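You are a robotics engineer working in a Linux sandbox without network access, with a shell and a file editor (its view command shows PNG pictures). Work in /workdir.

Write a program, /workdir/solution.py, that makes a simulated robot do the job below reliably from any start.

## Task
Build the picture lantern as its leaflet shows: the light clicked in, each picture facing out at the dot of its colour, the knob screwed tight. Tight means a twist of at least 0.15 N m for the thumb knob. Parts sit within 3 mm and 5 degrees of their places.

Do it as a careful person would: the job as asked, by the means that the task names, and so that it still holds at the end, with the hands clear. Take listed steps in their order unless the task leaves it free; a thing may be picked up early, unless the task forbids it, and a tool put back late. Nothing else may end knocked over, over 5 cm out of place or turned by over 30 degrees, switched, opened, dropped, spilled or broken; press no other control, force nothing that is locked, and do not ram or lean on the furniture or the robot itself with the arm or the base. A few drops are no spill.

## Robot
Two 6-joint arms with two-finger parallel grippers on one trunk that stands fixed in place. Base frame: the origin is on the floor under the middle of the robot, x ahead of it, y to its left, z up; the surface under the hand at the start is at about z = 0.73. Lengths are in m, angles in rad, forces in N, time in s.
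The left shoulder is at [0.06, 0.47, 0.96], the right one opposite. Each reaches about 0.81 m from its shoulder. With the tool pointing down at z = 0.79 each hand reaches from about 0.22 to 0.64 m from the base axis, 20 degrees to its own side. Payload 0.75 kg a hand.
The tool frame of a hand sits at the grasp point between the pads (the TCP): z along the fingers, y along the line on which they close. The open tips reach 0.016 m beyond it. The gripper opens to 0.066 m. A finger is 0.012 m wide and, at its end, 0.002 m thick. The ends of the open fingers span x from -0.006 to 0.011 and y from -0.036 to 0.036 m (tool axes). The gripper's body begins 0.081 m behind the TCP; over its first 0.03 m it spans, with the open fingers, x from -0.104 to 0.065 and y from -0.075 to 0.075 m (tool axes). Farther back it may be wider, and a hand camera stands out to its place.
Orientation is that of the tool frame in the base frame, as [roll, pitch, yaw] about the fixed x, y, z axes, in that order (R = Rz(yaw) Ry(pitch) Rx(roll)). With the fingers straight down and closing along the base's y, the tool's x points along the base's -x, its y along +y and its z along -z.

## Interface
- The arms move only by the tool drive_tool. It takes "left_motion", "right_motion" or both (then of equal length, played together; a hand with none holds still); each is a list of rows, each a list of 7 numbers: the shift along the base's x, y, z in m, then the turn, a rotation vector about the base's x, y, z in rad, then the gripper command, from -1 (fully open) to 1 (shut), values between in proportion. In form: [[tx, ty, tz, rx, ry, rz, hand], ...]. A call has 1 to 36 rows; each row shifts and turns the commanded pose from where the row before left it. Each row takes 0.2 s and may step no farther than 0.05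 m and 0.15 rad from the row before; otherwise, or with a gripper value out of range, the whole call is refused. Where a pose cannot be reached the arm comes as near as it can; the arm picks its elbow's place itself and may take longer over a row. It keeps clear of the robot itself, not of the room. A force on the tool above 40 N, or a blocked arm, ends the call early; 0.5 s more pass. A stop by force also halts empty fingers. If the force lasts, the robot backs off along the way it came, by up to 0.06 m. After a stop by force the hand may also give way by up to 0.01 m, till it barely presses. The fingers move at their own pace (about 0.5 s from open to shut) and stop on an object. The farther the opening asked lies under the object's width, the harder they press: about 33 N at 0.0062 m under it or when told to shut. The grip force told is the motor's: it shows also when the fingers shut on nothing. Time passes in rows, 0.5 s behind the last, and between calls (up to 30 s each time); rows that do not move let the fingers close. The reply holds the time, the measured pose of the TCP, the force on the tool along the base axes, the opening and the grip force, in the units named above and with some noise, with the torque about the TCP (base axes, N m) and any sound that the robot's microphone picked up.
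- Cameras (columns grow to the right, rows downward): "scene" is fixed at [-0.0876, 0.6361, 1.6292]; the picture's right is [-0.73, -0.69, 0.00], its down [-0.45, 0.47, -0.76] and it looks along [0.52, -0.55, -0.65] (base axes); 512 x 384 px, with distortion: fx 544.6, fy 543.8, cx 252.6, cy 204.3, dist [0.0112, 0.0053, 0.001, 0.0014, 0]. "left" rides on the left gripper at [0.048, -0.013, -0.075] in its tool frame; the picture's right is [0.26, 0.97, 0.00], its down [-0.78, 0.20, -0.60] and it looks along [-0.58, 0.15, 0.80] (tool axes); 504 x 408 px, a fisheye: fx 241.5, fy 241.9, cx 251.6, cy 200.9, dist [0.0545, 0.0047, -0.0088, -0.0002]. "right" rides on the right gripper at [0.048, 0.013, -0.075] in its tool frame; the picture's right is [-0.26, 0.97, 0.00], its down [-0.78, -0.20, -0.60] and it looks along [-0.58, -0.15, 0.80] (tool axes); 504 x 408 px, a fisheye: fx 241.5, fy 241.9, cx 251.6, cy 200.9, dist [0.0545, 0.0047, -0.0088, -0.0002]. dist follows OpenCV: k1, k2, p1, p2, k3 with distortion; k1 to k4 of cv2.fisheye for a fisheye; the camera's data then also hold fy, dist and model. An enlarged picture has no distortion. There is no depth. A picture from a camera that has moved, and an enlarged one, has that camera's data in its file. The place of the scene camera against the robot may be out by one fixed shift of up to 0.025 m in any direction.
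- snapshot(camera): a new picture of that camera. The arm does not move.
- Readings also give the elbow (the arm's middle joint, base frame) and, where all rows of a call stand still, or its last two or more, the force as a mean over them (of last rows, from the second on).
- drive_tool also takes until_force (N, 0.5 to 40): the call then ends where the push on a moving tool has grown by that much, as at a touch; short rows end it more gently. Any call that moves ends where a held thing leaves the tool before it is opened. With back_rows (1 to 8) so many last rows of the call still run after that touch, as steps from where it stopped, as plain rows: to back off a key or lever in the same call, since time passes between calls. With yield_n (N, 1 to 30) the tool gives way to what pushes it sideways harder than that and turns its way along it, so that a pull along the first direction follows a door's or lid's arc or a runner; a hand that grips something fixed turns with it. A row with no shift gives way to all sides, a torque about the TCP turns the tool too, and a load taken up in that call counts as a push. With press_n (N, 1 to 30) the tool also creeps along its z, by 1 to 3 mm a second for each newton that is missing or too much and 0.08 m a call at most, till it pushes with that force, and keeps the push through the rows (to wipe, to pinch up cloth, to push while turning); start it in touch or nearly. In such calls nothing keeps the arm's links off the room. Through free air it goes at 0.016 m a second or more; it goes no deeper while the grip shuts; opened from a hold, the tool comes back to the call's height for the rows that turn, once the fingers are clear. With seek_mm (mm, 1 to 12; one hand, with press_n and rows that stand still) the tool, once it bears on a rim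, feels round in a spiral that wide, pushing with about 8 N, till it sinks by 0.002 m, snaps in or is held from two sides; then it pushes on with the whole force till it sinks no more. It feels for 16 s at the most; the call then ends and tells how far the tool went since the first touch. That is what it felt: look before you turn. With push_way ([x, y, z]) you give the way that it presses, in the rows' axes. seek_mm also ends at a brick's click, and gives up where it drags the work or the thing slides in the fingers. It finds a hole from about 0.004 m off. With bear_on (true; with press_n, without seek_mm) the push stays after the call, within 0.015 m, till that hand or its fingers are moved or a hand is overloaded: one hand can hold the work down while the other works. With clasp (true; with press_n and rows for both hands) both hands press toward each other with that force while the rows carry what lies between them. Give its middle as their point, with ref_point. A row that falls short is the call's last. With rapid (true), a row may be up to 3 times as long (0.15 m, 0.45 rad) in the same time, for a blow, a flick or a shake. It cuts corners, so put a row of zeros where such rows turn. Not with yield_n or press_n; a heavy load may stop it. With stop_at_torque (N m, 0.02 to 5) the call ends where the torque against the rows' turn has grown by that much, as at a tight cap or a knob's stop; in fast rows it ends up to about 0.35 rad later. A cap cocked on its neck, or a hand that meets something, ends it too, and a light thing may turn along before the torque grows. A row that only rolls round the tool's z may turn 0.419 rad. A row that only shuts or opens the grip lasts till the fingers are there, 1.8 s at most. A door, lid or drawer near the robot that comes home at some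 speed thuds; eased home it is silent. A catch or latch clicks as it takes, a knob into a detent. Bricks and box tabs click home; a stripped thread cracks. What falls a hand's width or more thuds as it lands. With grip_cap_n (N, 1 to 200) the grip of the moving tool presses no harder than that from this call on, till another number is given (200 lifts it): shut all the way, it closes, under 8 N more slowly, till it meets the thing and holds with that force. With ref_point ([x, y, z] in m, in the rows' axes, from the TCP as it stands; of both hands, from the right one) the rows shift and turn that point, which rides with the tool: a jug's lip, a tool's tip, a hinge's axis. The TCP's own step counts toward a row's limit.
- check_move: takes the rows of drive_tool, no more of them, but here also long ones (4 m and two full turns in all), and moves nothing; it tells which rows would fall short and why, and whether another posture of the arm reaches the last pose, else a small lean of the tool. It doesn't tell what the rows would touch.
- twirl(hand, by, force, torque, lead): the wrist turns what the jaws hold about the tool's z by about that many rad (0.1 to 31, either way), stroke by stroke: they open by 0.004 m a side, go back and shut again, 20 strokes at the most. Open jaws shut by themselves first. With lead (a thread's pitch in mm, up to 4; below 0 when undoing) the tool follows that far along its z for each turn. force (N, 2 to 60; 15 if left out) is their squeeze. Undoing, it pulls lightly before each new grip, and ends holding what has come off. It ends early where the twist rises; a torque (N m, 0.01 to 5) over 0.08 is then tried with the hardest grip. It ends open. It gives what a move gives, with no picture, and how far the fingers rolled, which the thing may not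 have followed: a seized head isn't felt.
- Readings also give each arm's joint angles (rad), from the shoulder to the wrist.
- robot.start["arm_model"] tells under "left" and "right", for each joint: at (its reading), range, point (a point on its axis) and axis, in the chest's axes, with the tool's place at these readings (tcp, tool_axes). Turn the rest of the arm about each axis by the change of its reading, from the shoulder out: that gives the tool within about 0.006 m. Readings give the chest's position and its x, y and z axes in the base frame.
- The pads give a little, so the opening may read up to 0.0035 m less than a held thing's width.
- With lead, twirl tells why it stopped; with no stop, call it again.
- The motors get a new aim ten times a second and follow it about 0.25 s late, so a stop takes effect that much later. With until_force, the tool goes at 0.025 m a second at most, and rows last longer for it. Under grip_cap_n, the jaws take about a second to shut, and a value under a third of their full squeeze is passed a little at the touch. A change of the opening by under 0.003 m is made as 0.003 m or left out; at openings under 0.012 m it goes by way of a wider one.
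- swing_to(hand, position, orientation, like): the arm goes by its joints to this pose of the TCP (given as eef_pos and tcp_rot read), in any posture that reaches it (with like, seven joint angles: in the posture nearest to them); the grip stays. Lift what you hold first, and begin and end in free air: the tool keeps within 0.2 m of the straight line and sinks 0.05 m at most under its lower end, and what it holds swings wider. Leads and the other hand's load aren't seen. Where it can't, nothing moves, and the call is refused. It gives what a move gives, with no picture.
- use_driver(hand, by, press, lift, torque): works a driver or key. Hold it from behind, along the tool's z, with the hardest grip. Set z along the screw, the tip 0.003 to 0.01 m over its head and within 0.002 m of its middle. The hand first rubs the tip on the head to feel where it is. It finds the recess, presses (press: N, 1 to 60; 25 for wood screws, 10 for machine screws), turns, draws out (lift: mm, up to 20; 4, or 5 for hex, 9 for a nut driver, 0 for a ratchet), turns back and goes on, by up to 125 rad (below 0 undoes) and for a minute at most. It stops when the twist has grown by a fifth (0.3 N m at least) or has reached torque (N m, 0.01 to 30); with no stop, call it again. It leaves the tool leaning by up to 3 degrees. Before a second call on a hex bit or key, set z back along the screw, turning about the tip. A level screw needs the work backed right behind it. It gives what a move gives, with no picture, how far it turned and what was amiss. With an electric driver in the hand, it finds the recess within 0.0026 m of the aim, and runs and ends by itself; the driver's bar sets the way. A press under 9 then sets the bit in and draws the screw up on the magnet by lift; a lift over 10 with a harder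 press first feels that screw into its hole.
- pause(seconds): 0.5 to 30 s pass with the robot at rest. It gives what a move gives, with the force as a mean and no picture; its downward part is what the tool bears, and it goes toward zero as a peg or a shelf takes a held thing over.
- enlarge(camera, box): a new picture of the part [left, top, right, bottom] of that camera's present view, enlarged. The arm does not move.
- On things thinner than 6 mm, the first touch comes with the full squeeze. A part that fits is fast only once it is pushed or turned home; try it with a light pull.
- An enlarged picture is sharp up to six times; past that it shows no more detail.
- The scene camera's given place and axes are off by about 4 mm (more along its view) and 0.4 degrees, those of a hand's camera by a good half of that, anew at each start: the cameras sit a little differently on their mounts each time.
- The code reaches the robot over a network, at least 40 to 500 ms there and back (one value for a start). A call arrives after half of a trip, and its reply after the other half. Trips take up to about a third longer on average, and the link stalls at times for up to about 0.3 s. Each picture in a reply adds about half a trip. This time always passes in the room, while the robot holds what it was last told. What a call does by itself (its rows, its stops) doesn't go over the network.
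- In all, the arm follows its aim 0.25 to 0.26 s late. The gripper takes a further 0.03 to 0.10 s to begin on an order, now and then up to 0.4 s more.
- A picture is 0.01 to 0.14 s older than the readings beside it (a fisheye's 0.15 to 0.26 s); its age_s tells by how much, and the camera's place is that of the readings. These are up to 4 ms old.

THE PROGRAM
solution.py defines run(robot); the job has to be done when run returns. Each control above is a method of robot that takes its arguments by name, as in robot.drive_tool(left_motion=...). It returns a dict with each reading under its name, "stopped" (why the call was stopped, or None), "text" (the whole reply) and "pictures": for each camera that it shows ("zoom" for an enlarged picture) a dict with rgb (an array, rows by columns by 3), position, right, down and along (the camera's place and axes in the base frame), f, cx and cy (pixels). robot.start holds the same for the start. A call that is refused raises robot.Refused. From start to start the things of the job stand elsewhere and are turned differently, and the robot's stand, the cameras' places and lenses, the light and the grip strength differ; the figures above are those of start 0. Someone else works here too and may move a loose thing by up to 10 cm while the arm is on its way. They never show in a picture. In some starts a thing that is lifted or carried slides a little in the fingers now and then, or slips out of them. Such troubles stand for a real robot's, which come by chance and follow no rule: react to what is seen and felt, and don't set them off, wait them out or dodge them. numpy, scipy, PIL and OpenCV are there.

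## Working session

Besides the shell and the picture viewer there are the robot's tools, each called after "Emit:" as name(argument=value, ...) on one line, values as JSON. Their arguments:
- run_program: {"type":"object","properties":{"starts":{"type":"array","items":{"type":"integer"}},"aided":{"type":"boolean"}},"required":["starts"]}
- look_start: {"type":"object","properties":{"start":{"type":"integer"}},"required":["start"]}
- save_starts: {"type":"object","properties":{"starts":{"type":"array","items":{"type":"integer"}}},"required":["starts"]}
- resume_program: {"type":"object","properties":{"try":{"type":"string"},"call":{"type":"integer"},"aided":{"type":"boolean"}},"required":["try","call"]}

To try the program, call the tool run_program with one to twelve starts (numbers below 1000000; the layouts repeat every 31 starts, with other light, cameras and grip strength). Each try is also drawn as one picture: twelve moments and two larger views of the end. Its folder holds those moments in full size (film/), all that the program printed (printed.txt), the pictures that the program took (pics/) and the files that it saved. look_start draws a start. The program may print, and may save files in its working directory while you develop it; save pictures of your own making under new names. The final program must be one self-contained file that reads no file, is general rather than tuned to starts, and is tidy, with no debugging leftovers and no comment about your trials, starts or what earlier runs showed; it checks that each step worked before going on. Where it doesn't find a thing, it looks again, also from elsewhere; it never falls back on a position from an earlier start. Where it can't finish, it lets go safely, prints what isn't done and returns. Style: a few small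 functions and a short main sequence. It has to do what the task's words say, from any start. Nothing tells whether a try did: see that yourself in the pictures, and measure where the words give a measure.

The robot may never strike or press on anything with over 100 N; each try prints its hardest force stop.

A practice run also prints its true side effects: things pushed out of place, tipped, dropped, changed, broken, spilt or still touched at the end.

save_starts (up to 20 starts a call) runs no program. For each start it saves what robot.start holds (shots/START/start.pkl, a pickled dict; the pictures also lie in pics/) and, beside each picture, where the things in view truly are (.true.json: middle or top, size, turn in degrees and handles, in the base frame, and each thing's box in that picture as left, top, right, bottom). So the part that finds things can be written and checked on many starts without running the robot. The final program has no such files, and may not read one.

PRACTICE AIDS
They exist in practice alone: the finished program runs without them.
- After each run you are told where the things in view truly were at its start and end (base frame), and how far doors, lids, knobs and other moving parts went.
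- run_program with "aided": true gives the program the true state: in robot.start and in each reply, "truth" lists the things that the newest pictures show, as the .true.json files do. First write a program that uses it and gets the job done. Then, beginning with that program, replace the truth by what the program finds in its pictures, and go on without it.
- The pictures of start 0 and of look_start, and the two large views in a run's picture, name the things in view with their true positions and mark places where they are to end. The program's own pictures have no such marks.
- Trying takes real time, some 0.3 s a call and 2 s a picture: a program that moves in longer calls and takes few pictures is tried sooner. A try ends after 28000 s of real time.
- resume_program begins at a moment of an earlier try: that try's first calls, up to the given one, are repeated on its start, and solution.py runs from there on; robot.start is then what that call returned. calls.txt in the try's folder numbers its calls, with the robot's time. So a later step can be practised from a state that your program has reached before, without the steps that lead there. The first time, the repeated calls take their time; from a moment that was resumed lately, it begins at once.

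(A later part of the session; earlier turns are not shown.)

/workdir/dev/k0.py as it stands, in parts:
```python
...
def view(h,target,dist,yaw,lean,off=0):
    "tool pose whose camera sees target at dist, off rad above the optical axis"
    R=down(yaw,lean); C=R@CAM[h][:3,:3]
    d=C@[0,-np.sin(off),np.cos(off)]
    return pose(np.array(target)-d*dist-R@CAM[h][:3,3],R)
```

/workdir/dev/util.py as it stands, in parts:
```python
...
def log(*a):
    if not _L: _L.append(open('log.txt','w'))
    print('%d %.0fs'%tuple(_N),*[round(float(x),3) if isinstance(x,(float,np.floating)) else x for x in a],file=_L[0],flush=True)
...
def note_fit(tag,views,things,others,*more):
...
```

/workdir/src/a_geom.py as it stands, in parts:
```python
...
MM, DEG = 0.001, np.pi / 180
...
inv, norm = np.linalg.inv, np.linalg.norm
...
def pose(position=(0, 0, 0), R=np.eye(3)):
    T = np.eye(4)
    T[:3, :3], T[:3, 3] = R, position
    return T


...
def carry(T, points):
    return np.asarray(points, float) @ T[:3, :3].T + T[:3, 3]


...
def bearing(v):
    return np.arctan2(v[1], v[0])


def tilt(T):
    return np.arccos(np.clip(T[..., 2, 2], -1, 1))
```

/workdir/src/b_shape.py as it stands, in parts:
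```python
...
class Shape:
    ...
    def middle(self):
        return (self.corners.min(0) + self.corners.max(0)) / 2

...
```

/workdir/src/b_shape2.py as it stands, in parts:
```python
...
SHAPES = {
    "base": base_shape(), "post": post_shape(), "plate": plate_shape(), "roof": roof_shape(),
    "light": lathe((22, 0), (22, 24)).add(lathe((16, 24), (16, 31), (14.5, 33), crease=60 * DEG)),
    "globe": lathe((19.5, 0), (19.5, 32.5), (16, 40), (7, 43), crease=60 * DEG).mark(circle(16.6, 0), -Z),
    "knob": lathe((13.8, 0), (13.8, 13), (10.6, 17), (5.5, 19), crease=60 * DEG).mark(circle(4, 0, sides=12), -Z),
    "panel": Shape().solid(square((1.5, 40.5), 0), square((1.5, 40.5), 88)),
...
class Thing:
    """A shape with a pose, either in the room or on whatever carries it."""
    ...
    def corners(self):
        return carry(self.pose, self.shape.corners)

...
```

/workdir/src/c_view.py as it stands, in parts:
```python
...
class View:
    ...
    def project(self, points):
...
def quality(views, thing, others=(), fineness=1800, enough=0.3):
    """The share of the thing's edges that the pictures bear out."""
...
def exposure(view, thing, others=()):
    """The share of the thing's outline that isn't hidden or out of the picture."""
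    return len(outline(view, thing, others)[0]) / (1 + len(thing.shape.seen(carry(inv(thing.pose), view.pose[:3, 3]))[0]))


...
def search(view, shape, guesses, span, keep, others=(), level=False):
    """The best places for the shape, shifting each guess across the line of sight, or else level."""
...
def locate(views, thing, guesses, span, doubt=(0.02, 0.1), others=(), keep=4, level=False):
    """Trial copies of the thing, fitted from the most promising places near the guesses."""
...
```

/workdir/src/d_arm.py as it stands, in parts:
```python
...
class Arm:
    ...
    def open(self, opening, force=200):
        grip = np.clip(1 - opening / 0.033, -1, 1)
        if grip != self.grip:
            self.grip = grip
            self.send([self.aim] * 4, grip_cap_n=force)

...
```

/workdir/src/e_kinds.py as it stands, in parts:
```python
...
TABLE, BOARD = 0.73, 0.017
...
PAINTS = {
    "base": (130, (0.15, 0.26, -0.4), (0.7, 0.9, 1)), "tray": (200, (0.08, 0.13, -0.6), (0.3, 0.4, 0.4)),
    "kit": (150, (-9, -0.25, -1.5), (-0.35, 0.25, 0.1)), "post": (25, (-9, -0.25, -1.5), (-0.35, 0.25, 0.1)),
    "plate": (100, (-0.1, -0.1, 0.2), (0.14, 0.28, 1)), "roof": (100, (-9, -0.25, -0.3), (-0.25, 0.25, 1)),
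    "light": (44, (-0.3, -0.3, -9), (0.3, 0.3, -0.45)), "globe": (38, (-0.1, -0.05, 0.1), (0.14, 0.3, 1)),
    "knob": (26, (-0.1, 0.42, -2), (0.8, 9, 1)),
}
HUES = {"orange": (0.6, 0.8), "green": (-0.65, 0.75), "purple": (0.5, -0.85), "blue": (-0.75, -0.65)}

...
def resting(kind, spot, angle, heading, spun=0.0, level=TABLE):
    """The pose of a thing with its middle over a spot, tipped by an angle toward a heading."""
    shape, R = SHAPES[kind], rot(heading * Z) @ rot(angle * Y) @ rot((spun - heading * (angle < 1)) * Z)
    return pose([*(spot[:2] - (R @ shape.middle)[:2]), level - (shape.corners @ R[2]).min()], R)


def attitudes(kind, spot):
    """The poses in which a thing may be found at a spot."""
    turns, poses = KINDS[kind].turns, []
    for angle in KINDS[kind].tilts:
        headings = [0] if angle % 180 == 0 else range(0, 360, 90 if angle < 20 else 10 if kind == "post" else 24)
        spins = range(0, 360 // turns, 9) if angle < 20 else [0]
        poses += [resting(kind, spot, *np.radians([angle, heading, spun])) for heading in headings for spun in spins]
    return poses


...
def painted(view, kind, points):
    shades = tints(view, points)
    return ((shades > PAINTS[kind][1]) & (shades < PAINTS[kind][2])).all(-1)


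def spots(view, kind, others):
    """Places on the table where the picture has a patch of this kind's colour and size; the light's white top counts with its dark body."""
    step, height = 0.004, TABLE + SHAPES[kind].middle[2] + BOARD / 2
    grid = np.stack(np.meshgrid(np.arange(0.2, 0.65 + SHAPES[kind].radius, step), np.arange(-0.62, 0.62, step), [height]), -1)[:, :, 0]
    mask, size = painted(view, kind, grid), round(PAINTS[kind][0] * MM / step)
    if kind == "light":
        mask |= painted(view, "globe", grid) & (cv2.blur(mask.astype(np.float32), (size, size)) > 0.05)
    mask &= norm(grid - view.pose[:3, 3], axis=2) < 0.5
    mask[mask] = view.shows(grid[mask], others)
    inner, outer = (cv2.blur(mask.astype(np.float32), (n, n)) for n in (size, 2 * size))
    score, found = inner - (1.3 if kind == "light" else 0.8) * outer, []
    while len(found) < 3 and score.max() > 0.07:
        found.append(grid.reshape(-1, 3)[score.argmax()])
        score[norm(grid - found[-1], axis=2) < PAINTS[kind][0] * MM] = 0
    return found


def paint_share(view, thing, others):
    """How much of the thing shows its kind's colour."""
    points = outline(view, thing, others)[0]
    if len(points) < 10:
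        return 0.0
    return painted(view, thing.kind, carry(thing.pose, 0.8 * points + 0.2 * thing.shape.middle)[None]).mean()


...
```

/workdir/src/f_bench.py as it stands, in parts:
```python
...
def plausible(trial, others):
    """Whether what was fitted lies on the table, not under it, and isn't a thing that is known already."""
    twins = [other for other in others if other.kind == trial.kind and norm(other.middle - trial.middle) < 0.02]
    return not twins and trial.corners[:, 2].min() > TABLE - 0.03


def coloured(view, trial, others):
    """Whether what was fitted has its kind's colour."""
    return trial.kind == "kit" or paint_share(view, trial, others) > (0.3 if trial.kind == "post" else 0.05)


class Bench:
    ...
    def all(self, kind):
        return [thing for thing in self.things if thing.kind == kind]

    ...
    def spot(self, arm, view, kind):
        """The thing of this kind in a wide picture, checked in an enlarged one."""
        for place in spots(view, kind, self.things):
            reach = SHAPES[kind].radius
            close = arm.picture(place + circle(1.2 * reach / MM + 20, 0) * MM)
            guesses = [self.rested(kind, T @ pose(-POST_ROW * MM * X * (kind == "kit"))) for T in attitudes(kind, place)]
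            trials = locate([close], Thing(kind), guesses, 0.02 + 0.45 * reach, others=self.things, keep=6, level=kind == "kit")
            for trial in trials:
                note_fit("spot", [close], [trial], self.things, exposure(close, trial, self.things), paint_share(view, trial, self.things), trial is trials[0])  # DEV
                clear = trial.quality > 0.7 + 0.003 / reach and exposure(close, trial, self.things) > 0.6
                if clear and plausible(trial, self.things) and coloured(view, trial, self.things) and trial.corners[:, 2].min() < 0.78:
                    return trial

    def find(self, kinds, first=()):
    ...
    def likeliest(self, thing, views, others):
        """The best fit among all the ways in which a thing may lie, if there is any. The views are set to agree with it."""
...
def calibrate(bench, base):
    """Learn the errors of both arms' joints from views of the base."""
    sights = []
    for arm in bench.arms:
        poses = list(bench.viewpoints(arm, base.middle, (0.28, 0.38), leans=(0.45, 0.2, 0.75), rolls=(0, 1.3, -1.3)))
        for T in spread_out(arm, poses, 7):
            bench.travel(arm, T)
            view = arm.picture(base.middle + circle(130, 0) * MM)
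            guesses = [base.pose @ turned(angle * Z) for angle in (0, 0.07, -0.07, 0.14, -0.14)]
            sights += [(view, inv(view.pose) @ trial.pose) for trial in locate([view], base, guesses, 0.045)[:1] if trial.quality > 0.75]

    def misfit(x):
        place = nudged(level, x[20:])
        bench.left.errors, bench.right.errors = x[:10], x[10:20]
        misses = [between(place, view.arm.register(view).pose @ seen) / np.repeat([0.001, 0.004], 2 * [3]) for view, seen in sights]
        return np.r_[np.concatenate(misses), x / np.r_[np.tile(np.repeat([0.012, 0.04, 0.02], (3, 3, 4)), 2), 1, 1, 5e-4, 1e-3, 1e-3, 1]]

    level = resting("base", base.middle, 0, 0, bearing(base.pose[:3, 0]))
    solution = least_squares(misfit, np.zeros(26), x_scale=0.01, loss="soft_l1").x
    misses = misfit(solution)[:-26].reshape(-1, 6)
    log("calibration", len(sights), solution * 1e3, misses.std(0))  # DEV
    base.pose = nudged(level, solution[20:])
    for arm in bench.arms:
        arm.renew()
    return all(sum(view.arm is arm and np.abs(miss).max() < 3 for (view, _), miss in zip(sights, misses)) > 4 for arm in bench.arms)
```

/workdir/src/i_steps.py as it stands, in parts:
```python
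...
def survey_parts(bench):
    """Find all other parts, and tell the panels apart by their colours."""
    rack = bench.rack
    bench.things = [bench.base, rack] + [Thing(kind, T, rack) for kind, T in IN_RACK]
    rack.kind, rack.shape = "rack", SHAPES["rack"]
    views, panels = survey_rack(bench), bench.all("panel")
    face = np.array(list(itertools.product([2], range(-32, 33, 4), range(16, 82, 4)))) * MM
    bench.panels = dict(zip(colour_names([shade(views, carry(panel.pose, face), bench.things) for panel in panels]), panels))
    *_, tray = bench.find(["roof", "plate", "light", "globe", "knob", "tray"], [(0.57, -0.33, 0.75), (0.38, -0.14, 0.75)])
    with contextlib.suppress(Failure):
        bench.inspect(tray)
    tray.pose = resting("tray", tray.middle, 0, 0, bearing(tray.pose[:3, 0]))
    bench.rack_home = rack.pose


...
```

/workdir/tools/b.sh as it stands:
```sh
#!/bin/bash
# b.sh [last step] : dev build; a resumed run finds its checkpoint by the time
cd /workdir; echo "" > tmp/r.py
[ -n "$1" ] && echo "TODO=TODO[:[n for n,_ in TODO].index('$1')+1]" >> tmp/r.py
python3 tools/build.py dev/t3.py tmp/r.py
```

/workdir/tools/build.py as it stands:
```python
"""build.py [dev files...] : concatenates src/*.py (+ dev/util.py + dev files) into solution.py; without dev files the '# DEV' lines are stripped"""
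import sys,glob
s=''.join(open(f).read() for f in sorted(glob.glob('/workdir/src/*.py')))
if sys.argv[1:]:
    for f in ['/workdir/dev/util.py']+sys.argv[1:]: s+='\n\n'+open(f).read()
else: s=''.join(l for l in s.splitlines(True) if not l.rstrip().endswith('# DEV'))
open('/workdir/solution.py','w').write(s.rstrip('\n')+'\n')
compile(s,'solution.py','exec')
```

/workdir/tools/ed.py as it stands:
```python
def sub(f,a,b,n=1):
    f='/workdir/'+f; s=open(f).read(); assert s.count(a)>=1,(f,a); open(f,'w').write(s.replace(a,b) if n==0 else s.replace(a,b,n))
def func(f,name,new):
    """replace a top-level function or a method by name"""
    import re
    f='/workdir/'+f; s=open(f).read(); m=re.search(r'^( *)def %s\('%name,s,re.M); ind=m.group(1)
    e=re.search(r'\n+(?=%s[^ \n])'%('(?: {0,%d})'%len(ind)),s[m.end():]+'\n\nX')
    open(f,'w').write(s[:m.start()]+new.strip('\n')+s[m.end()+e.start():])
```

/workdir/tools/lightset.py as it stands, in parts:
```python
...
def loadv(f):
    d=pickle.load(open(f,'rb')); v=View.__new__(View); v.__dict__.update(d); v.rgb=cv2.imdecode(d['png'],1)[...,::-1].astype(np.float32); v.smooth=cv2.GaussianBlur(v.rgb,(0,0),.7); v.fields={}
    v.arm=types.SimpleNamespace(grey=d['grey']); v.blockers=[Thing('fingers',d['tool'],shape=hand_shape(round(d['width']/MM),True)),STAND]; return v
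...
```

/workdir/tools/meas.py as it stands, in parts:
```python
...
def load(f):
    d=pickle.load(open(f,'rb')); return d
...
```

```bash
cd /workdir && cat > tmp/e.py <<'EOF'
import sys; sys.path.insert(0,'tools')
from ed import *
sub('src/e_kinds.py','''def attitudes(kind, spot):''','''def flat(thing):
    """The pose in which the thing would stand flat on the table where it is."""
    return resting(thing.kind, thing.middle, 0, 0, bearing(thing.pose[:3, 0]))


def attitudes(kind, spot):''')
sub('src/e_kinds.py','''    mask, size = painted(view, kind, grid), round(PAINTS[kind][0] * MM / step)
    if kind == "light":
        mask |= painted(view, "globe", grid) & (cv2.blur(mask.astype(np.float32), (size, size)) > 0.05)
''','''    mask, size = painted(view, kind, grid), round(PAINTS[kind][0] * MM / step)
    if kind == "light":
        mask &= norm((view.project(grid) - view.centre) / view.focal, axis=2) < LENS_RIM
        mask |= painted(view, "globe", grid) & (cv2.blur(mask.astype(np.float32), (size, size)) > 0.05)
''')
sub('src/e_kinds.py','''HUES = {''','''LENS_RIM = 1.1
HUES = {''')
func('src/f_bench.py','coloured','''def coloured(view, trial, others):
    """Whether what was fitted has its kind's colour; an upturned light is dark all over."""
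    least = 0.5 if trial.kind == "light" and tilt(trial.pose) > 2 else 0.3 if trial.kind == "post" else 0.05
    return trial.kind == "kit" or paint_share(view, trial, others) > least''')
sub('src/f_bench.py','''trial.corners[:, 2].min() < 0.78:
                    return trial''','''trial.corners[:, 2].min() < 0.78:
                    trial.pose = flat(trial) if kind == "tray" else trial.pose
                    return trial''')
sub('src/f_bench.py','''resting("base", base.middle, 0, 0, bearing(base.pose[:3, 0]))''','flat(base)')
sub('src/i_steps.py','''resting("tray", tray.middle, 0, 0, bearing(tray.pose[:3, 0]))''','flat(tray)')
EOF
python3 tmp/e.py && grep -n "\bflat\b" src/*.py; cat dev/util.py
```

```text
src/c_view.py:20:        flat, k = local[..., :2], self.dist
src/c_view.py:22:            radius = norm(flat, axis=-1, keepdims=True) + 1e-12
src/c_view.py:24:            flat = flat / radius * angle * np.polyval([*k[::-1], 1], angle ** 2)
src/c_view.py:26:            flat = flat / np.maximum(local[..., 2:], 1e-3)
src/c_view.py:27:            flat = flat * np.polyval([k[1], k[0], 1], (flat ** 2).sum(-1, keepdims=True).clip(0, 2))
src/c_view.py:28:        return flat * self.focal + self.centre
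src/e_kinds.py:56:def flat(thing):
src/e_kinds.py:57:    """The pose in which the thing would stand flat on the table where it is."""
src/f_bench.py:118:                    trial.pose = flat(trial) if kind == "tray" else trial.pose
src/f_bench.py:235:    level = flat(base)
src/i_steps.py:30:    tray.pose = flat(tray)
import pickle,time,os
np.set_printoptions(precision=2,suppress=True,linewidth=200)
_L=[]; _N=[0,0.0]
def log(*a):
    if not _L: _L.append(open('log.txt','w'))
    print('%d %.0fs'%tuple(_N),*[round(float(x),3) if isinstance(x,(float,np.floating)) else x for x in a],file=_L[0],flush=True)
class Spy:
    def __init__(s,r): s.r=r; s.start=r.start; s.truth={}
    def __getattr__(s,n):
        if n.startswith('__') or n=='r': raise AttributeError(n)
        f=getattr(s.r,n)
        if n=='Refused': return f
        def g(**k):
            _N[0]+=1; out=f(**k); _N[1]=out.get('t',_N[1])
            if 'truth' in out and 'pictures' in out and out['pictures']: s.truth=out['truth']
            if out.get('stopped'): log('STOPPED',out['stopped'])
            return out
        return g
    def __getstate__(s): return {'start':None,'truth':{}}
    def __setstate__(s,d): s.__dict__.update(d)
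def note_picture(arm,v):
    v.n=_N[0]; os.makedirs('v',exist_ok=True)
    d={k:x for k,x in v.__dict__.items() if k not in('smooth','blockers','rgb','arm','fields')}
    d.update(png=cv2.imencode('.png',v.rgb[...,::-1].astype(np.uint8))[1],tool=v.blockers[0].pose,armname=arm.name,grey=arm.grey)
    pickle.dump(d,open('v/%04d.pkl'%v.n,'wb'))
_F=[0]
def note_fit(tag,views,things,others,*more):
    if more and more[-1] is False: return
    os.makedirs('o',exist_ok=True); ims=[]; _F[0]+=1
    for v in views:
        im=np.zeros((504,504,3),np.uint8); im[:v.rgb.shape[0]]=v.rgb[...,::-1]
        for t in things:
            for u in v.project(carry(t.pose,outline(v,t,others)[0])): cv2.circle(im,tuple(np.round(u).astype(int).tolist()),0,(0,0,255),-1)
        ims.append(im)
    name='o/%04d_%s_%s_%d'%(views[-1].n,tag,things[0].kind,_F[0])
    cv2.imwrite(name+'.png',np.hstack(ims))
    pickle.dump(dict(views=[(v.n,v.pose) for v in views],things=[(t.kind,t.pose) for t in things],others=[(t.kind,t.pose) for t in others if t not in things]),open(name+'.pkl','wb'))
    log(tag,[v.n for v in views],*['%s q%.2f at %s tilt %.1f yaw %.1f;'%(t.kind,getattr(t,'quality',0),(t.pose[:3,3]*1e3).round(1),tilt(t.pose)/DEG,bearing(t.pose[:3,0])/DEG) for t in things],*more)
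def note_travel(arm,goal):
    with open('droop.txt','a') as f: print(arm.name,_N[0],*arm.q.round(4),*arm.droop.round(4),*(between(goal,arm.pose)*1e3).round(1),file=f)
def note_move(arm):
    r=arm.reply; n=arm.name
    with open('moves.txt','a') as f: print(n,_N[0],*arm.inverse(arm.aim).round(5),*arm.inverse(arm.read).round(5),*r[n+'_ft_force'],*r[n+'_moment'],arm.width,r[n+'_finger_force'],file=f)
    for k in r:
        if 'sound' in k or 'hear' in k: log('SOUND',r[k])
class _P(pickle.Pickler):
    def persistent_id(s,o):
        if isinstance(o,type) and o.__name__ in('Arm','Thing','Shape','View','Bench','Lantern') : return 'c'+o.__name__
        if isinstance(o,Spy): return 'r'
        if isinstance(o,Shape):
            for k,v in SHAPES.items():
                if v is o: return 's'+k
class _U(pickle.Unpickler):
    def persistent_load(s,k): return s.robot if k=='r' else globals()[k[1:]] if k[0]=='c' else SHAPES[k[1:]]
def save(name,bench):
    for t in bench.things: t.__dict__.pop('views',None)
    for a in bench.arms: a.reply={k:v for k,v in a.reply.items() if k!='pictures'}; a.lens.fields={}
    _P(open('ck_%s.pkl'%name,'wb')).dump((_N[0],bench)); log('CHECKPOINT',name,_N[0])
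    with open('ck.txt','a') as f: print(name,_N[0],_N[1],file=f)
def restore(robot,f):
    u=_U(open(f,'rb')); u.robot=robot; _N[0],bench=u.load(); return bench
def steps(robot,todo):
    """todo: list of (name, function(bench)); resume: (run dir, name of the last step done)"""
    import traceback
    robot=Spy(robot); resume=None
    if robot.start['t']>1:
        import glob
        L=[(abs(float(l.split()[2])-robot.start['t']),-int(f.split('/')[3][:3]),f.split('/')[3],l.split()[0]) for f in glob.glob('/workdir/runs/*/ck.txt') for l in open(f) if os.path.exists(f[:-4]+'_'+l.split()[0]+'.pkl')]
        far=lambda r:round(sum(norm(a.read[:3,3]-robot.start[a.name+'_eef_pos']) for a in restore(robot,'/workdir/runs/%s/ck_%s.pkl'%r[2:]).arms),2)
        best=min([l for l in L if l[0]<min(L)[0]+3],key=lambda l:(far(l),l)); resume=best[2:]; print('resume',best)
    if resume:
        bench=restore(robot,'/workdir/runs/%s/ck_%s.pkl'%resume); bench.dots=bench.dots if isinstance(bench.dots,np.ndarray) else np.zeros((4,3)); todo=todo[[n for n,_ in todo].index(resume[1])+1:]
    else: bench=Bench(robot)
    for name,f in todo:
        try: f(bench)
        except Exception as e:
            log(traceback.format_exc()); print('FAILED in',name,repr(e)); return
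        save(name,bench)
    print('done')
def named(bench,kind): return [t for t in bench.things if t.kind==kind]
```

```bash
cd /workdir && sed -i 's/^def flat(thing)/def levelled(thing)/' src/e_kinds.py && sed -i 's/= flat(/= levelled(/' src/f_bench.py src/i_steps.py && grep -n "levelled" src/*.py && bash tools/b.sh && cp solution.py tmp/dev.py && timeout 550 python3 tools/lightset.py 2>&1 | awk '{print $1,$2,$3}' | tr '\n' ';'
```

```text
src/e_kinds.py:56:def levelled(thing):
src/f_bench.py:118:                    trial.pose = levelled(trial) if kind == "tray" else trial.pose
src/f_bench.py:235:    level = levelled(base)
src/i_steps.py:30:    tray.pose = levelled(tray)
048_start35 light(0) 00000;048_start37 light(0) 00000;048_start38 light(1) 0000;048_start40 light(1) 00;048_start41 light(178) 000000;048_start43 light(0) 00;048_start45 light(0) -010--;048_start47 light(1) 00000000;048_start62 light(0) 00;048_start63 light(0) 000;048_start64 light(0) 201100;048_start75 light(1) 00000;052_start65 light(0) 000;052_start67 light(1) 000;052_start69 light(1) 00;052_start70 light(0) 0000100;052_start71 light(1) 00;052_start73 light(0) 000;052_start74 light(0) 000;052_start77 light(6) --;052_start78 light(1) 00000000;052_start79 light(178) 000001;052_start80 light(1) 1100;052_start81 light(0) 0010;055_start101 light(1) 00000;055_start102 light(1) 00;055_start68 light(0) 00000;055_start72 light(1) 0000;055_start76 light(0) 0000000;055_start94 light(0) 000;055_start95 light(1) 00000;055_start96 light(0) 0000;055_start98 light(1) 0000;058_start100 light(1) 100000;058_start41 light(0) 01;
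```

```bash
cd /workdir && cat > tmp/r.py <<'EOF'
def pocket(bench):
    light,=bench.all('light'); spot=np.array([.476,-.322,.75]); true=light.pose
    log('light at',light.middle*1e3)
    if norm((light.middle-spot)[:2])<.06 or abs(light.middle[1]+.416)>.02: return
    light.pose=resting('light',spot,np.pi,0); others=[t for t in bench.things if t is not light]
    views=bench.views(light); best=bench.likeliest(light,views,others); note_fit('pocket',views,[best],others,bench.fits,best.corners[:,2].min()*1e3,plausible(best,others))
    light.pose=true
TODO=TODO[:2]+[('pocket',pocket)]
EOF
python3 tools/build.py dev/t3.py tmp/r.py
```

```text
(no output)
```

Emit:
run_program(starts=[45,100,77])

```text
start 45: the program ran to its end; ended at 260 s after 144 calls; force stops 0; side effects: none; picture: runs/059_start45/film.png
truly, at the start (base frame, m): lantern base middle [0.598, 0.037, 0.743], turned 159.0 degrees; corner post middle [0.49, 0.375, 0.79], turned -90.0 degrees; corner post middle [0.49, 0.315, 0.79], turned -90.0 degrees; corner post middle [0.49, 0.255, 0.79], turned -90.0 degrees; corner post middle [0.49, 0.195, 0.79], turned -90.0 degrees; blue picture panel middle [0.633, 0.345, 0.779], turned -90.0 degrees; orange picture panel middle [0.56, 0.345, 0.779], turned -90.0 degrees; green picture panel middle [0.56, 0.225, 0.779], turned -90.0 degrees; purple picture panel middle [0.633, 0.225, 0.779], turned -90.0 degrees; light globe middle [0.439, -0.037, 0.751], turned -116.0 degrees; ceiling plate middle [0.626, -0.167, 0.772], turned -6.0 degrees; lantern roof middle [0.638, -0.376, 0.764], turned 8.0 degrees; light module middle [0.511, -0.415, 0.747], turned 82.0 degrees; thumb knob middle [0.41, -0.119, 0.739], turned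 -89.0 degrees; lantern roof board middle [0.561, -0.233, 0.738], turned -92.0 degrees
truly, at the end (base frame, m): lantern base middle [0.598, 0.037, 0.743], turned 159.0 degrees; corner post middle [0.49, 0.375, 0.79], turned -90.0 degrees; corner post middle [0.49, 0.315, 0.79], turned -90.0 degrees; corner post middle [0.49, 0.255, 0.79], turned -90.0 degrees; corner post middle [0.49, 0.195, 0.79], turned -90.0 degrees; blue picture panel middle [0.633, 0.345, 0.779], turned -90.0 degrees; orange picture panel middle [0.56, 0.345, 0.779], turned -90.0 degrees; green picture panel middle [0.56, 0.225, 0.779], turned -90.0 degrees; purple picture panel middle [0.633, 0.225, 0.779], turned -90.0 degrees; light globe middle [0.439, -0.037, 0.751], turned -116.0 degrees; ceiling plate middle [0.626, -0.167, 0.772], turned -6.0 degrees; lantern roof middle [0.638, -0.376, 0.764], turned 8.0 degrees; light module middle [0.511, -0.415, 0.747], turned 82.0 degrees; thumb knob middle [0.41, -0.119, 0.739], turned -89.0 degrees; lantern roof board middle [0.561, -0.233, 0.738], turned -92.0 degrees; lantern wall board middle [0.56, 0.285, 0.738], turned -90.0 degrees
done

start 100: the program ran to its end; ended at 208 s after 102 calls; force stops 0; side effects: none; picture: runs/059_start100/film.png
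truly, at the start (base frame, m): lantern base middle [0.595, 0.115, 0.743], turned -99.0 degrees; corner post middle [0.49, 0.475, 0.79], turned -90.0 degrees; corner post middle [0.49, 0.415, 0.79], turned -90.0 degrees; corner post middle [0.49, 0.355, 0.79], turned -90.0 degrees; corner post middle [0.49, 0.295, 0.79], turned -90.0 degrees; blue picture panel middle [0.633, 0.445, 0.779], turned -90.0 degrees; orange picture panel middle [0.56, 0.445, 0.779], turned -90.0 degrees; green picture panel middle [0.56, 0.325, 0.779], turned -90.0 degrees; purple picture panel middle [0.633, 0.325, 0.779], turned -90.0 degrees; light globe middle [0.439, 0.034, 0.751], turned -63.0 degrees; ceiling plate middle [0.6, -0.07, 0.772], turned -90.0 degrees; lantern roof middle [0.625, -0.298, 0.763], turned -153.0 degrees; light module middle [0.49, -0.235, 0.752], turned 180.0 degrees; thumb knob middle [0.432, -0.076, 0.739], turned -167.0 degrees; lantern roof board middle [0.56, -0.145, 0.738], turned -90.0 degrees; lantern wall board middle [0.56, 0.385, 0.738], turned -90.0 degrees
truly, at the end (base frame, m): lantern base middle [0.595, 0.115, 0.743], turned -99.0 degrees; corner post middle [0.49, 0.475, 0.79], turned -90.0 degrees; corner post middle [0.49, 0.415, 0.79], turned -90.0 degrees; corner post middle [0.49, 0.355, 0.79], turned -90.0 degrees; corner post middle [0.49, 0.295, 0.79], turned -90.0 degrees; blue picture panel middle [0.633, 0.445, 0.779], turned -90.0 degrees; orange picture panel middle [0.56, 0.445, 0.779], turned -90.0 degrees; green picture panel middle [0.56, 0.325, 0.779], turned -90.0 degrees; purple picture panel middle [0.633, 0.325, 0.779], turned -90.0 degrees; light globe middle [0.439, 0.034, 0.751], turned -63.0 degrees;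 ceiling plate middle [0.6, -0.07, 0.772], turned -90.0 degrees; lantern roof middle [0.625, -0.298, 0.763], turned -153.0 degrees; light module middle [0.49, -0.235, 0.752], turned 180.0 degrees; thumb knob middle [0.432, -0.076, 0.739], turned -167.0 degrees; lantern wall board middle [0.56, 0.385, 0.738], turned -90.0 degrees; lantern roof board middle [0.56, -0.145, 0.738], turned -90.0 degrees
done

start 77: the program ran to its end; ended at 261 s after 131 calls; force stops 0; side effects: none; picture: runs/059_start77/film.png
truly, at the start (base frame, m): lantern base middle [0.59, 0.029, 0.743], turned -82.0 degrees; corner post middle [0.501, 0.371, 0.79], turned -95.0 degrees; corner post middle [0.496, 0.311, 0.79], turned -95.0 degrees; corner post middle [0.491, 0.252, 0.79], turned -95.0 degrees; corner post middle [0.487, 0.192, 0.79], turned -95.0 degrees; blue picture panel middle [0.641, 0.33, 0.779], turned -95.0 degrees; orange picture panel middle [0.569, 0.336, 0.779], turned -95.0 degrees; green picture panel middle [0.559, 0.216, 0.779], turned -95.0 degrees; purple picture panel middle [0.631, 0.21, 0.779], turned -95.0 degrees; light globe middle [0.423, -0.035, 0.751], turned 161.0 degrees; ceiling plate middle [0.556, -0.176, 0.772], turned 141.0 degrees; lantern roof middle [0.611, -0.362, 0.764], turned -149.0 degrees; light module middle [0.49, -0.335, 0.752], turned 180.0 degrees; thumb knob middle [0.422, -0.235, 0.739], turned 12.0 degrees; lantern roof board middle [0.56, -0.245, 0.738], turned -90.0 degrees
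truly, at the end (base frame, m): lantern base middle [0.59, 0.029, 0.743], turned -82.0 degrees; corner post middle [0.501, 0.371, 0.79], turned -95.0 degrees; corner post middle [0.496, 0.311, 0.79], turned -95.0 degrees; corner post middle [0.491, 0.252, 0.79], turned -95.0 degrees; corner post middle [0.487, 0.192, 0.79], turned -95.0 degrees; blue picture panel middle [0.641, 0.33, 0.779], turned -95.0 degrees; orange picture panel middle [0.569, 0.336, 0.779], turned -95.0 degrees; green picture panel middle [0.559, 0.216, 0.779], turned -95.0 degrees; purple picture panel middle [0.631, 0.21, 0.779], turned -95.0 degrees; light globe middle [0.423, -0.035, 0.751], turned 161.0 degrees; ceiling plate middle [0.556, -0.176, 0.772], turned 141.0 degrees; lantern roof middle [0.611, -0.362, 0.764], turned -149.0 degrees; light module middle [0.49, -0.335, 0.752], turned 180.0 degrees; thumb knob middle [0.422, -0.235, 0.739], turned 12.0 degrees; lantern roof board middle [0.56, -0.245, 0.738], turned -90.0 degrees; lantern wall board middle [0.564, 0.276, 0.738], turned -95.0 degrees
done
```

```bash
cd /workdir && for s in 45 100 77; do echo == $s; grep -h "light\|pocket\|RETRY\|CHECKPOINT\|tray" runs/059_start$s/log.txt | cut -c1-220; done
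```

```text
== 45
66 139s CHECKPOINT cal 66
79 179s spot [79] light q0.79 at [ 475.3 -321.6  766.2] tilt 176.6 yaw -179.5; 0.994 1.0 True
80 179s spot [80] light q0.44 at [ 400.1 -606.9  749.8] tilt 90.6 yaw -140.9; 0.996 0.758 True
81 179s spot [81] light q0.47 at [ 632.7 -206.6  761.9] tilt 89.7 yaw 163.5; 0.415 0.0 True
88 179s spot [88] tray q0.92 at [ 554.2 -234.   731.5] tilt 0.1 yaw -2.3; 0.428 0.896 True
93 191s spot [93] light q0.70 at [ 461.8 -312.8  766.7] tilt 86.7 yaw -30.5; 0.756 0.432 True
94 191s spot [94] light q0.93 at [ 497.8 -414.1  762.6] tilt 178.9 yaw -179.3; 0.754 0.947 True
98 191s spot [98] tray q0.84 at [ 549.8 -239.7  736.4] tilt 4.4 yaw 176.2; 0.833 0.795 True
138 245s inspect [135, 138] tray q0.97 at [ 554.6 -234.6  731.4] tilt 0.1 yaw -2.2;
138 245s CHECKPOINT find 138
138 245s light at [ 497.85 -414.4   746.13]
144 260s pocket [141, 144] light q0.84 at [ 479.3 -322.4  751.8] tilt 176.0 yaw 178.3; [(np.float64(4.24), 176, np.float64(0.84)), (np.float64(4.24), 176, np.float64(0.84)), (np.float64(4.19), 176, np.float64(0.82)), (np
144 260s CHECKPOINT pocket 144
== 100
62 142s CHECKPOINT cal 62
74 172s spot [74] light q0.98 at [ 487.4 -240.7  738.5] tilt 0.5 yaw -0.2; 0.996 0.178 True
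81 172s spot [81] tray q0.74 at [ 542.9 -163.3  742.2] tilt 5.7 yaw 171.8; 0.482 0.642 True
82 172s spot [82] tray q0.71 at [493.9  42.3 800.5] tilt 0.5 yaw 89.1; 0.409 0.127 True
90 186s spot [90] tray q0.95 at [ 555.4 -153.4  736.3] tilt 3.3 yaw 176.4; 0.725 0.692 True
102 208s inspect [99, 102] tray q0.93 at [ 557.7 -152.5  726.9] tilt 1.6 yaw 179.2;
102 208s CHECKPOINT find 102
102 208s light at [ 487.3  -240.78  754.98]
102 208s CHECKPOINT pocket 102
== 77
60 139s CHECKPOINT cal 60
74 179s spot [74] light q0.98 at [ 481.2 -334.9  736.3] tilt 0.4 yaw -0.2; 0.996 0.471 True
81 179s spot [81] tray q0.58 at [548.1 -92.8 771.8] tilt 1.8 yaw 142.5; 0.404 0.194 True
82 179s spot [82] tray q0.36 at [ 512.1 -452.9  741.5] tilt 2.0 yaw 90.2; 0.491 0.152 True
90 195s spot [90] tray q0.95 at [ 553.3 -244.1  727.8] tilt 0.3 yaw 0.4; 0.807 0.811 True
131 260s inspect [128, 131] tray q0.98 at [ 552.2 -243.8  728.4] tilt 0.3 yaw 0.4;
131 260s CHECKPOINT find 131
131 260s light at [ 481.09 -334.84  752.78]
131 260s CHECKPOINT pocket 131
```

```bash
cd /workdir && python3 - <<'EOF'
import glob,re,numpy as np
for r in sorted(glob.glob('runs/0[45]*_start*/log.txt')):
    L=open(r).read().splitlines()
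    P=lambda l:[float(x) for x in re.search(r'at \[([^\]]*)\]',l).group(1).split()]
    tr=[P(l) for l in L if ' inspect ' in l and ' tray q' in l]
    if not tr: continue
    pk=np.array(tr[0][:2])+[-70,-90]
    ins=[P(l) for l in L if ' inspect ' in l and ' light q' in l]
    out=[]
    for l in L:
        if ' spot ' in l and ' light q' in l:
            p=P(l); t=float(re.search(r'tilt (\S+)',l).group(1)); q=float(re.search(r' q(\S+)',l).group(1))
            if t>150 and q>.7: out.append('%s q%.2f z%.0f p%s'%('POCKET' if np.linalg.norm(p[:2]-pk)<22 else 'else(%.0f,%.0f)'%tuple(p[:2]),q,p[2],l.split()[-2]))
    if out: print(r[5:-8],'light',ins[0][:2] if ins else None,'pocket',pk.round(),out[:8])
EOF
```

```text
048_start64 light [480.9, -415.6] pocket [ 483. -336.] ['POCKET q0.78 z765 p1.0']
052_start70 light [487.6, -340.3] pocket [ 487. -340.] ['else(410,-72) q0.87 z773 p1.0']
052_start79 light [490.6, -361.1] pocket [ 536. -284.] ['else(487,-359) q0.92 z763 p0.879']
052_start81 light [441.2, -320.1] pocket [ 488. -242.] ['else(405,6) q0.72 z747 p1.0']
055_start100 light [485.8, -240.1] pocket [ 488. -243.] ['else(435,14) q0.75 z775 p1.0', 'else(439,1) q0.87 z733 p0.0', 'else(434,5) q0.77 z781 p0.991', 'else(437,30) q0.76 z759 p0.992', 'else(644,338) q0.85 z763 p0.65', 'else(434,10) q0.72 z777 p0.983']
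055_start76 light [504.6, -418.8] pocket [ 486. -326.] ['else(438,-6) q0.81 z734 p0.288']
055_start96 light [483.9, -284.2] pocket [ 485. -282.] ['POCKET q0.90 z775 p0.791']
058_start100 light None pocket [ 487. -242.] ['else(432,2) q0.74 z782 p0.992', 'else(434,15) q0.72 z773 p0.983']
058_start45 light None pocket [ 485. -325.] ['POCKET q0.79 z766 p0.974', 'else(438,-5) q0.80 z733 p0.34', 'else(436,-65) q0.78 z743 p0.647', 'else(428,-19) q0.72 z780 p0.634', 'else(436,-4) q0.83 z733 p0.23', 'POCKET q0.78 z767 p0.938', 'else(499,-416) q0.94 z761 p0.891']
059_start45 light None pocket [ 485. -325.] ['POCKET q0.79 z766 p1.0', 'else(498,-414) q0.93 z763 p0.947']
```

```bash
cd /workdir && grep -n '"light"' -A8 src/b_shape2.py | head -40; grep -n '"tray"' -B1 -A3 src/b_shape2.py; grep -n "def fetch" -A30 src/h_seat.py; ls runs/059_start45/o | grep -i "pocket\|light"
```

```text
68:    "light": lathe((22, 0), (22, 24)).add(lathe((16, 24), (16, 31), (14.5, 33), crease=60 * DEG)),
69-    "globe": lathe((19.5, 0), (19.5, 32.5), (16, 40), (7, 43), crease=60 * DEG).mark(circle(16.6, 0), -Z),
70-    "knob": lathe((13.8, 0), (13.8, 13), (10.6, 17), (5.5, 19), crease=60 * DEG).mark(circle(4, 0, sides=12), -Z),
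71-    "panel": Shape().solid(square((1.5, 40.5), 0), square((1.5, 40.5), 88)),
72-    "rack": Shape(5).solid(square((110, 125), 0), square((110, 125), 17)),
73-    "tray": Shape(5, margin=-4).solid(square((110, 145), 0), square((110, 145), 17)),
74-    "body": add_body(Shape(7, margin=1.0)),
75-}
76-
72-    "rack": Shape(5).solid(square((110, 125), 0), square((110, 125), 17)),
73:    "tray": Shape(5, margin=-4).solid(square((110, 145), 0), square((110, 145), 17)),
74-    "body": add_body(Shape(7, margin=1.0)),
75-}
76-
234:def fetch(bench, thing, place, most_lean):
235-    """Take the part in a grip that suits its seat; returns the arm, with the seat as turned for that grip."""
236-    for _ in range(4):
237-        if holder := [arm for arm in bench.arms if arm.held is thing]:
238-            return holder[0], thing.seat
239-        if thing.carrier is None:
240-            bench.inspect(thing)
241-        seats = place[None] if thing.kind == "panel" else alike(thing.kind, place, 24)
242-        wishes = bench.base.pose @ seats, depth(thing) + HOVER, most_lean
243-        if choice := plan(bench, thing, *wishes):
244-            thing.seat = inv(bench.base.pose) @ choice[2]
245-            pick(bench, choice[0], thing, choice[1])
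246-            return choice[0], thing.seat
247-        set_aside(bench, thing, *wishes)
248-    raise Failure("can't get a good grip on the " + thing.kind)
249-
250-
251-def poke(bench, arm, point):
252-    """Set the shut fingertips on a point from above."""
253-    others = bench.obstacles()
254-    poses = [pose(point + 0.016 * Z, pointing(bearing(point - arm.shoulder) + turn, lean) @ rot(roll * Z))
255-             for lean in (0, 0.3, 0.6) for turn in (0, 0.6, -0.6) for roll in (0, 0.8, -0.8, 1.6, -1.6)]
256-    poses = [raised(T, -0.016) @ pose(-np.array([0.002, 0, 0.016])) for T in poses]
257-    arm.open(0)
258-    T = next((T for T in poses if arm.ease(T) > 0.05 and bench.gaps(arm, raised(T, 0.008), others).min() > 0.006), None)
259-    if T is None:
260-        raise Failure("can't reach in to press")
261-    bench.travel(arm, raised(T, 0.03))
262-    arm.settle(raised(T, 0.008), 0.002)
263-    arm.slide(raised(T, -0.002), 0.003, learn=False)
0079_spot_light_11.pkl
0079_spot_light_11.png
0080_spot_light_12.pkl
0080_spot_light_12.png
0081_spot_light_13.pkl
0081_spot_light_13.png
0093_spot_light_22.pkl
0093_spot_light_22.png
0094_spot_light_23.pkl
0094_spot_light_23.png
0144_pocket_light_45.pkl
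0144_pocket_light_45.png
```

```bash
cd /workdir && md5sum solution.py tmp/final_v2.py && git status 2>/dev/null | head -3; grep -n "levelled\|LENS_RIM\|least = " src/*.py; ls runs/059_start45/v | wc -l; ls runs/055_start100/v | wc -l; ls -d runs/0[45]*/v | wc -l
```

```text
392c5135958da3c51c4bb8e880b7f930  solution.py
869cb9602e902ab6f3e3f690676e389d  tmp/final_v2.py
src/e_kinds.py:33:LENS_RIM = 1.1
src/e_kinds.py:56:def levelled(thing):
src/e_kinds.py:88:        mask &= norm((view.project(grid) - view.centre) / view.focal, axis=2) < LENS_RIM
src/f_bench.py:13:    least = 0.5 if trial.kind == "light" and tilt(trial.pose) > 2 else 0.3 if trial.kind == "post" else 0.05
src/f_bench.py:118:                    trial.pose = levelled(trial) if kind == "tray" else trial.pose
src/f_bench.py:235:    level = levelled(base)
src/i_steps.py:30:    tray.pose = levelled(tray)
72
428
73
```

View /workdir/runs/059_start45/o/0144_pocket_light_45.png

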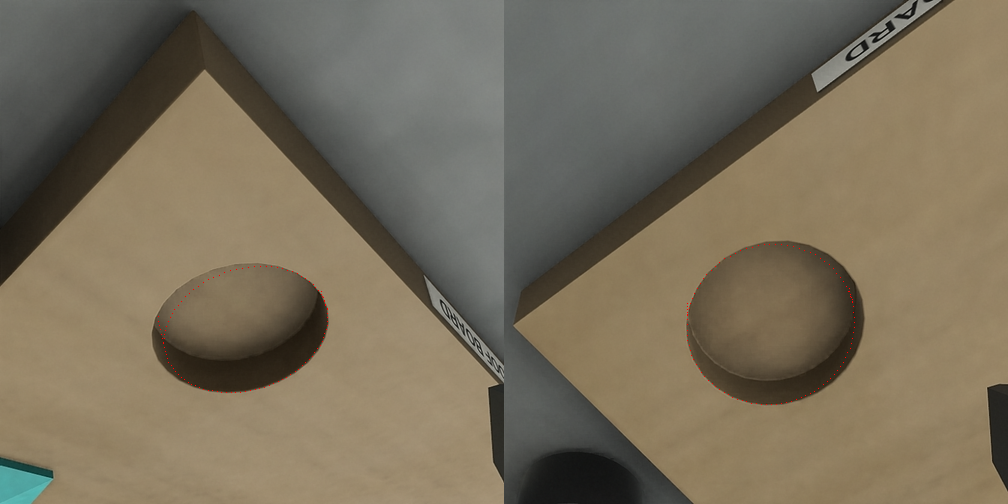

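```bash
cd /workdir && cat > tmp/w.py <<'EOF'
import sys,re; sys.path.insert(0,'tools')
from lightset import *
from multiprocessing import Pool
def job(a):
    r,f=a
    d=pickle.load(open(f,'rb')); n,P=d['views'][0]
    vf='%s/v/%04d.pkl'%(r,n)
    if not os.path.exists(vf): return None
    v=loadv(vf); v.pose=P
    T=d['things'][0][1]; mid=carry(T,SHAPES['light'].middle)
    others=[Thing(k,p) for k,p in d['others'] if k in SHAPES]
    old=Thing('light',T); q0=quality([v],old,others)
    if q0<.62: return None
    h=TABLE+SHAPES['light'].middle[2]+BOARD/2; eye,ax=v.pose[:3,3],v.pose[:3,2]; place=eye+ax*(h-eye[2])/ax[2]
    G=[g for g in attitudes('light',place) if tilt(g)<2]
    tr=locate([v],Thing('light'),G,.02+.45*SHAPES['light'].radius,others=others,keep=6)
    b=max(tr,key=lambda t:t.quality)
    return '%s %d old q%.2f tilt %3.0f at %s | new q%.2f tilt %3.0f low %.0f paint %.2f expo %.2f'%(r[5:],n,q0,tilt(T)/DEG,(mid*1e3).round(),b.quality,tilt(b.pose)/DEG,b.corners[:,2].min()*1e3,paint_share(v,b,others),exposure(v,b,others))
J=[(r,f) for r in sorted(glob.glob('runs/04[89]_*')+glob.glob('runs/05*')) for f in sorted(glob.glob(r+'/o/*_spot_light_*.pkl'))]
with Pool(6) as p:
    for s in p.imap(job,J):
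        if s: print(s,flush=True)
EOF
nproc; timeout 560 python3 tmp/w.py > tmp/w.txt 2>&1; wc -l tmp/w.txt; awk '{q=substr($4,2)+0; if ($6>20 || q<0.9) print}' tmp/w.txt | cut -c1-140 | head -90
```

```text
2
20 tmp/w.txt
multiprocessing.pool.RemoteTraceback: 
"""
Traceback (most recent call last):
  File "/workdir/tmp/w.py", line 17, in job
    b=max(tr,key=lambda t:t.quality)
ValueError: max() iterable argument is empty
"""

The above exception was the direct cause of the following exception:

Traceback (most recent call last):
  File "/workdir/tmp/w.py", line 21, in <module>
    for s in p.imap(job,J):
             ~~~~~~^^^^^^^
ValueError: max() iterable argument is empty
```

```bash
cd /workdir && sed -i 's/^    b=max(tr,key=lambda t:t.quality)/    if not tr: return "%s %d none (old q%.2f at %s)"%(r[5:],n,q0,(mid*1e3).round())\n    b=max(tr,key=lambda t:t.quality)/; s/Pool(6)/Pool(2)/' tmp/w.py && timeout 560 python3 tmp/w.py > tmp/w.txt 2>&1; wc -l tmp/w.txt; cut -c1-140 tmp/w.txt | head -110
```

```text
102 tmp/w.txt
048_start35 73 none (old q0.81 at [ 445. -418.  748.])
048_start35 84 none (old q0.95 at [ 447. -421.  748.])
048_start37 71 none (old q0.98 at [ 481. -344.  752.])
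048_start38 75 none (old q0.70 at [434.  19. 745.])
048_start38 90 none (old q0.85 at [ 487. -241.  754.])
048_start40 86 none (old q0.93 at [ 494. -453.  753.])
048_start41 84 none (old q0.91 at [ 512. -361.  753.])
048_start43 71 none (old q0.63 at [ 370. -613.  768.])
048_start43 73 none (old q0.98 at [ 494. -379.  754.])
048_start45 79 none (old q0.91 at [ 503. -416.  751.])
048_start47 73 none (old q0.73 at [415.   8. 725.])
048_start47 97 none (old q0.70 at [417. -61. 725.])
048_start47 99 none (old q0.64 at [446. -89. 744.])
048_start47 108 none (old q0.94 at [ 484. -286.  752.])
048_start62 78 none (old q0.96 at [ 543. -380.  754.])
048_start63 97 none (old q0.84 at [ 483. -295.  755.])
048_start64 74 none (old q0.78 at [ 479. -336.  748.])
048_start64 86 none (old q0.84 at [ 482. -416.  748.])
048_start75 90 none (old q0.84 at [ 483. -339.  752.])
052_start65 93 none (old q0.70 at [422. -68. 753.])
052_start65 94 none (old q0.71 at [418. -44. 774.])
052_start65 100 none (old q0.94 at [ 487. -283.  753.])
052_start67 90 none (old q0.82 at [ 492. -332.  755.])
052_start69 73 none (old q0.70 at [434.  15. 752.])
052_start69 74 none (old q0.67 at [ 349. -576.  750.])
052_start69 88 none (old q0.84 at [ 479. -242.  758.])
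052_start70 94 none (old q0.87 at [409. -71. 757.])
052_start70 96 none (old q0.68 at [462. -91. 792.])
052_start70 105 none (old q0.93 at [ 485. -342.  752.])
052_start71 90 none (old q0.93 at [ 495. -453.  753.])
052_start73 74 none (old q0.64 at [ 367. -577.  735.])
052_start73 75 none (old q0.91 at [ 496. -317.  747.])
052_start74 75 none (old q0.98 at [ 496. -378.  753.])
052_start77 74 none (old q0.72 at [414.  15. 727.])
052_start77 98 none (old q0.83 at [417. -66. 720.])
052_start77 124 none (old q0.95 at [ 484. -334.  753.])
052_start78 72 none (old q0.73 at [417.   9. 722.])
052_start78 88 none (old q0.83 at [ 486. -284.  751.])
052_start79 85 none (old q0.92 at [ 487. -359.  747.])
052_start80 77 none (old q0.90 at [419.  23. 755.])
052_start80 78 none (old q0.63 at [ 374. -570.  726.])
052_start80 92 none (old q0.91 at [ 476. -218.  755.])
052_start81 75 none (old q0.72 at [405.   6. 730.])
052_start81 76 none (old q0.70 at [ 351. -577.  749.])
052_start81 88 none (old q0.93 at [ 443. -318.  747.])
055_start100 74 none (old q0.75 at [434.  15. 758.])
055_start100 75 none (old q0.63 at [ 351. -579.  748.])
055_start100 76 none (old q0.64 at [441.  49. 740.])
055_start100 97 none (old q0.81 at [421. -69. 756.])
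055_start100 99 none (old q0.87 at [440.  -1. 717.])
055_start100 112 none (old q0.77 at [433.   5. 765.])
055_start100 113 none (old q0.64 at [ 343. -568.  750.])
055_start100 114 none (old q0.76 at [437.  29. 742.])
055_start100 190 none (old q0.74 at [481. 251. 785.])
055_start100 203 none (old q0.85 at [644. 339. 747.])
055_start100 227 none (old q0.66 at [435. -66. 733.])
055_start100 247 none (old q0.72 at [433.  10. 760.])
055_start100 248 none (old q0.69 at [ 349. -578.  749.])
055_start100 249 none (old q0.68 at [438.  44. 735.])
055_start100 263 none (old q0.83 at [ 486. -241.  756.])
055_start101 92 none (old q0.84 at [ 484. -343.  753.])
055_start102 86 none (old q0.95 at [ 495. -453.  753.])
055_start104 74 none (old q0.64 at [ 369. -571.  743.])
055_start104 84 none (old q0.95 at [ 501. -317.  743.])
055_start68 70 none (old q0.98 at [ 479. -345.  752.])
055_start72 86 none (old q0.89 at [ 513. -361.  752.])
055_start76 80 none (old q0.81 at [438.  -4. 718.])
055_start76 82 none (old q0.90 at [ 504. -417.  751.])
055_start94 78 none (old q0.63 at [452.  21. 763.])
055_start94 94 none (old q0.81 at [ 480. -296.  758.])
055_start95 72 none (old q0.85 at [ 484. -415.  749.])
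055_start96 88 none (old q0.90 at [ 481. -280.  758.])
055_start96 94 none (old q0.76 at [418. -67. 756.])
055_start96 102 none (old q0.95 at [ 483. -282.  753.])
055_start97 83 none (old q0.95 at [ 448. -417.  746.])
055_start98 92 none (old q0.84 at [ 490. -332.  753.])
058_start100 74 none (old q0.68 at [ 351. -579.  748.])
058_start100 76 none (old q0.70 at [435.  14. 759.])
058_start100 98 none (old q0.77 at [422. -67. 757.])
058_start100 113 none (old q0.68 at [ 349. -581.  747.])
058_start100 114 none (old q0.74 at [431.   3. 766.])
058_start100 173 none (old q0.69 at [449.  24. 743.])
058_start100 191 none (old q0.72 at [489. 253. 783.])
058_start100 203 none (old q0.85 at [575. 338. 745.])
058_start100 248 none (old q0.72 at [433.  16. 756.])
058_start100 249 none (old q0.68 at [ 349. -576.  752.])
058_start100 260 none (old q0.85 at [ 486. -241.  756.])
058_start20 77 none (old q0.97 at [ 538. -239.  751.])
058_start41 72 none (old q0.94 at [ 516. -364.  749.])
058_start45 79 none (old q0.79 at [ 478. -323.  750.])
058_start45 80 none (old q0.80 at [439.  -3. 716.])
058_start45 95 none (old q0.68 at [ 476. -321.  767.])
058_start45 107 none (old q0.78 at [436. -66. 726.])
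058_start45 108 none (old q0.72 at [428. -20. 764.])
058_start45 130 none (old q0.83 at [436.  -2. 717.])
058_start45 132 none (old q0.78 at [ 475. -322.  751.])
058_start45 142 none (old q0.94 at [ 500. -417.  745.])
059_start100 74 none (old q0.98 at [ 487. -241.  755.])
059_start45 79 none (old q0.79 at [ 476. -321.  750.])
059_start45 93 none (old q0.70 at [ 476. -321.  768.])
059_start45 94 none (old q0.93 at [ 498. -414.  746.])
059_start77 74 none (old q0.98 at [ 481. -335.  753.])
```

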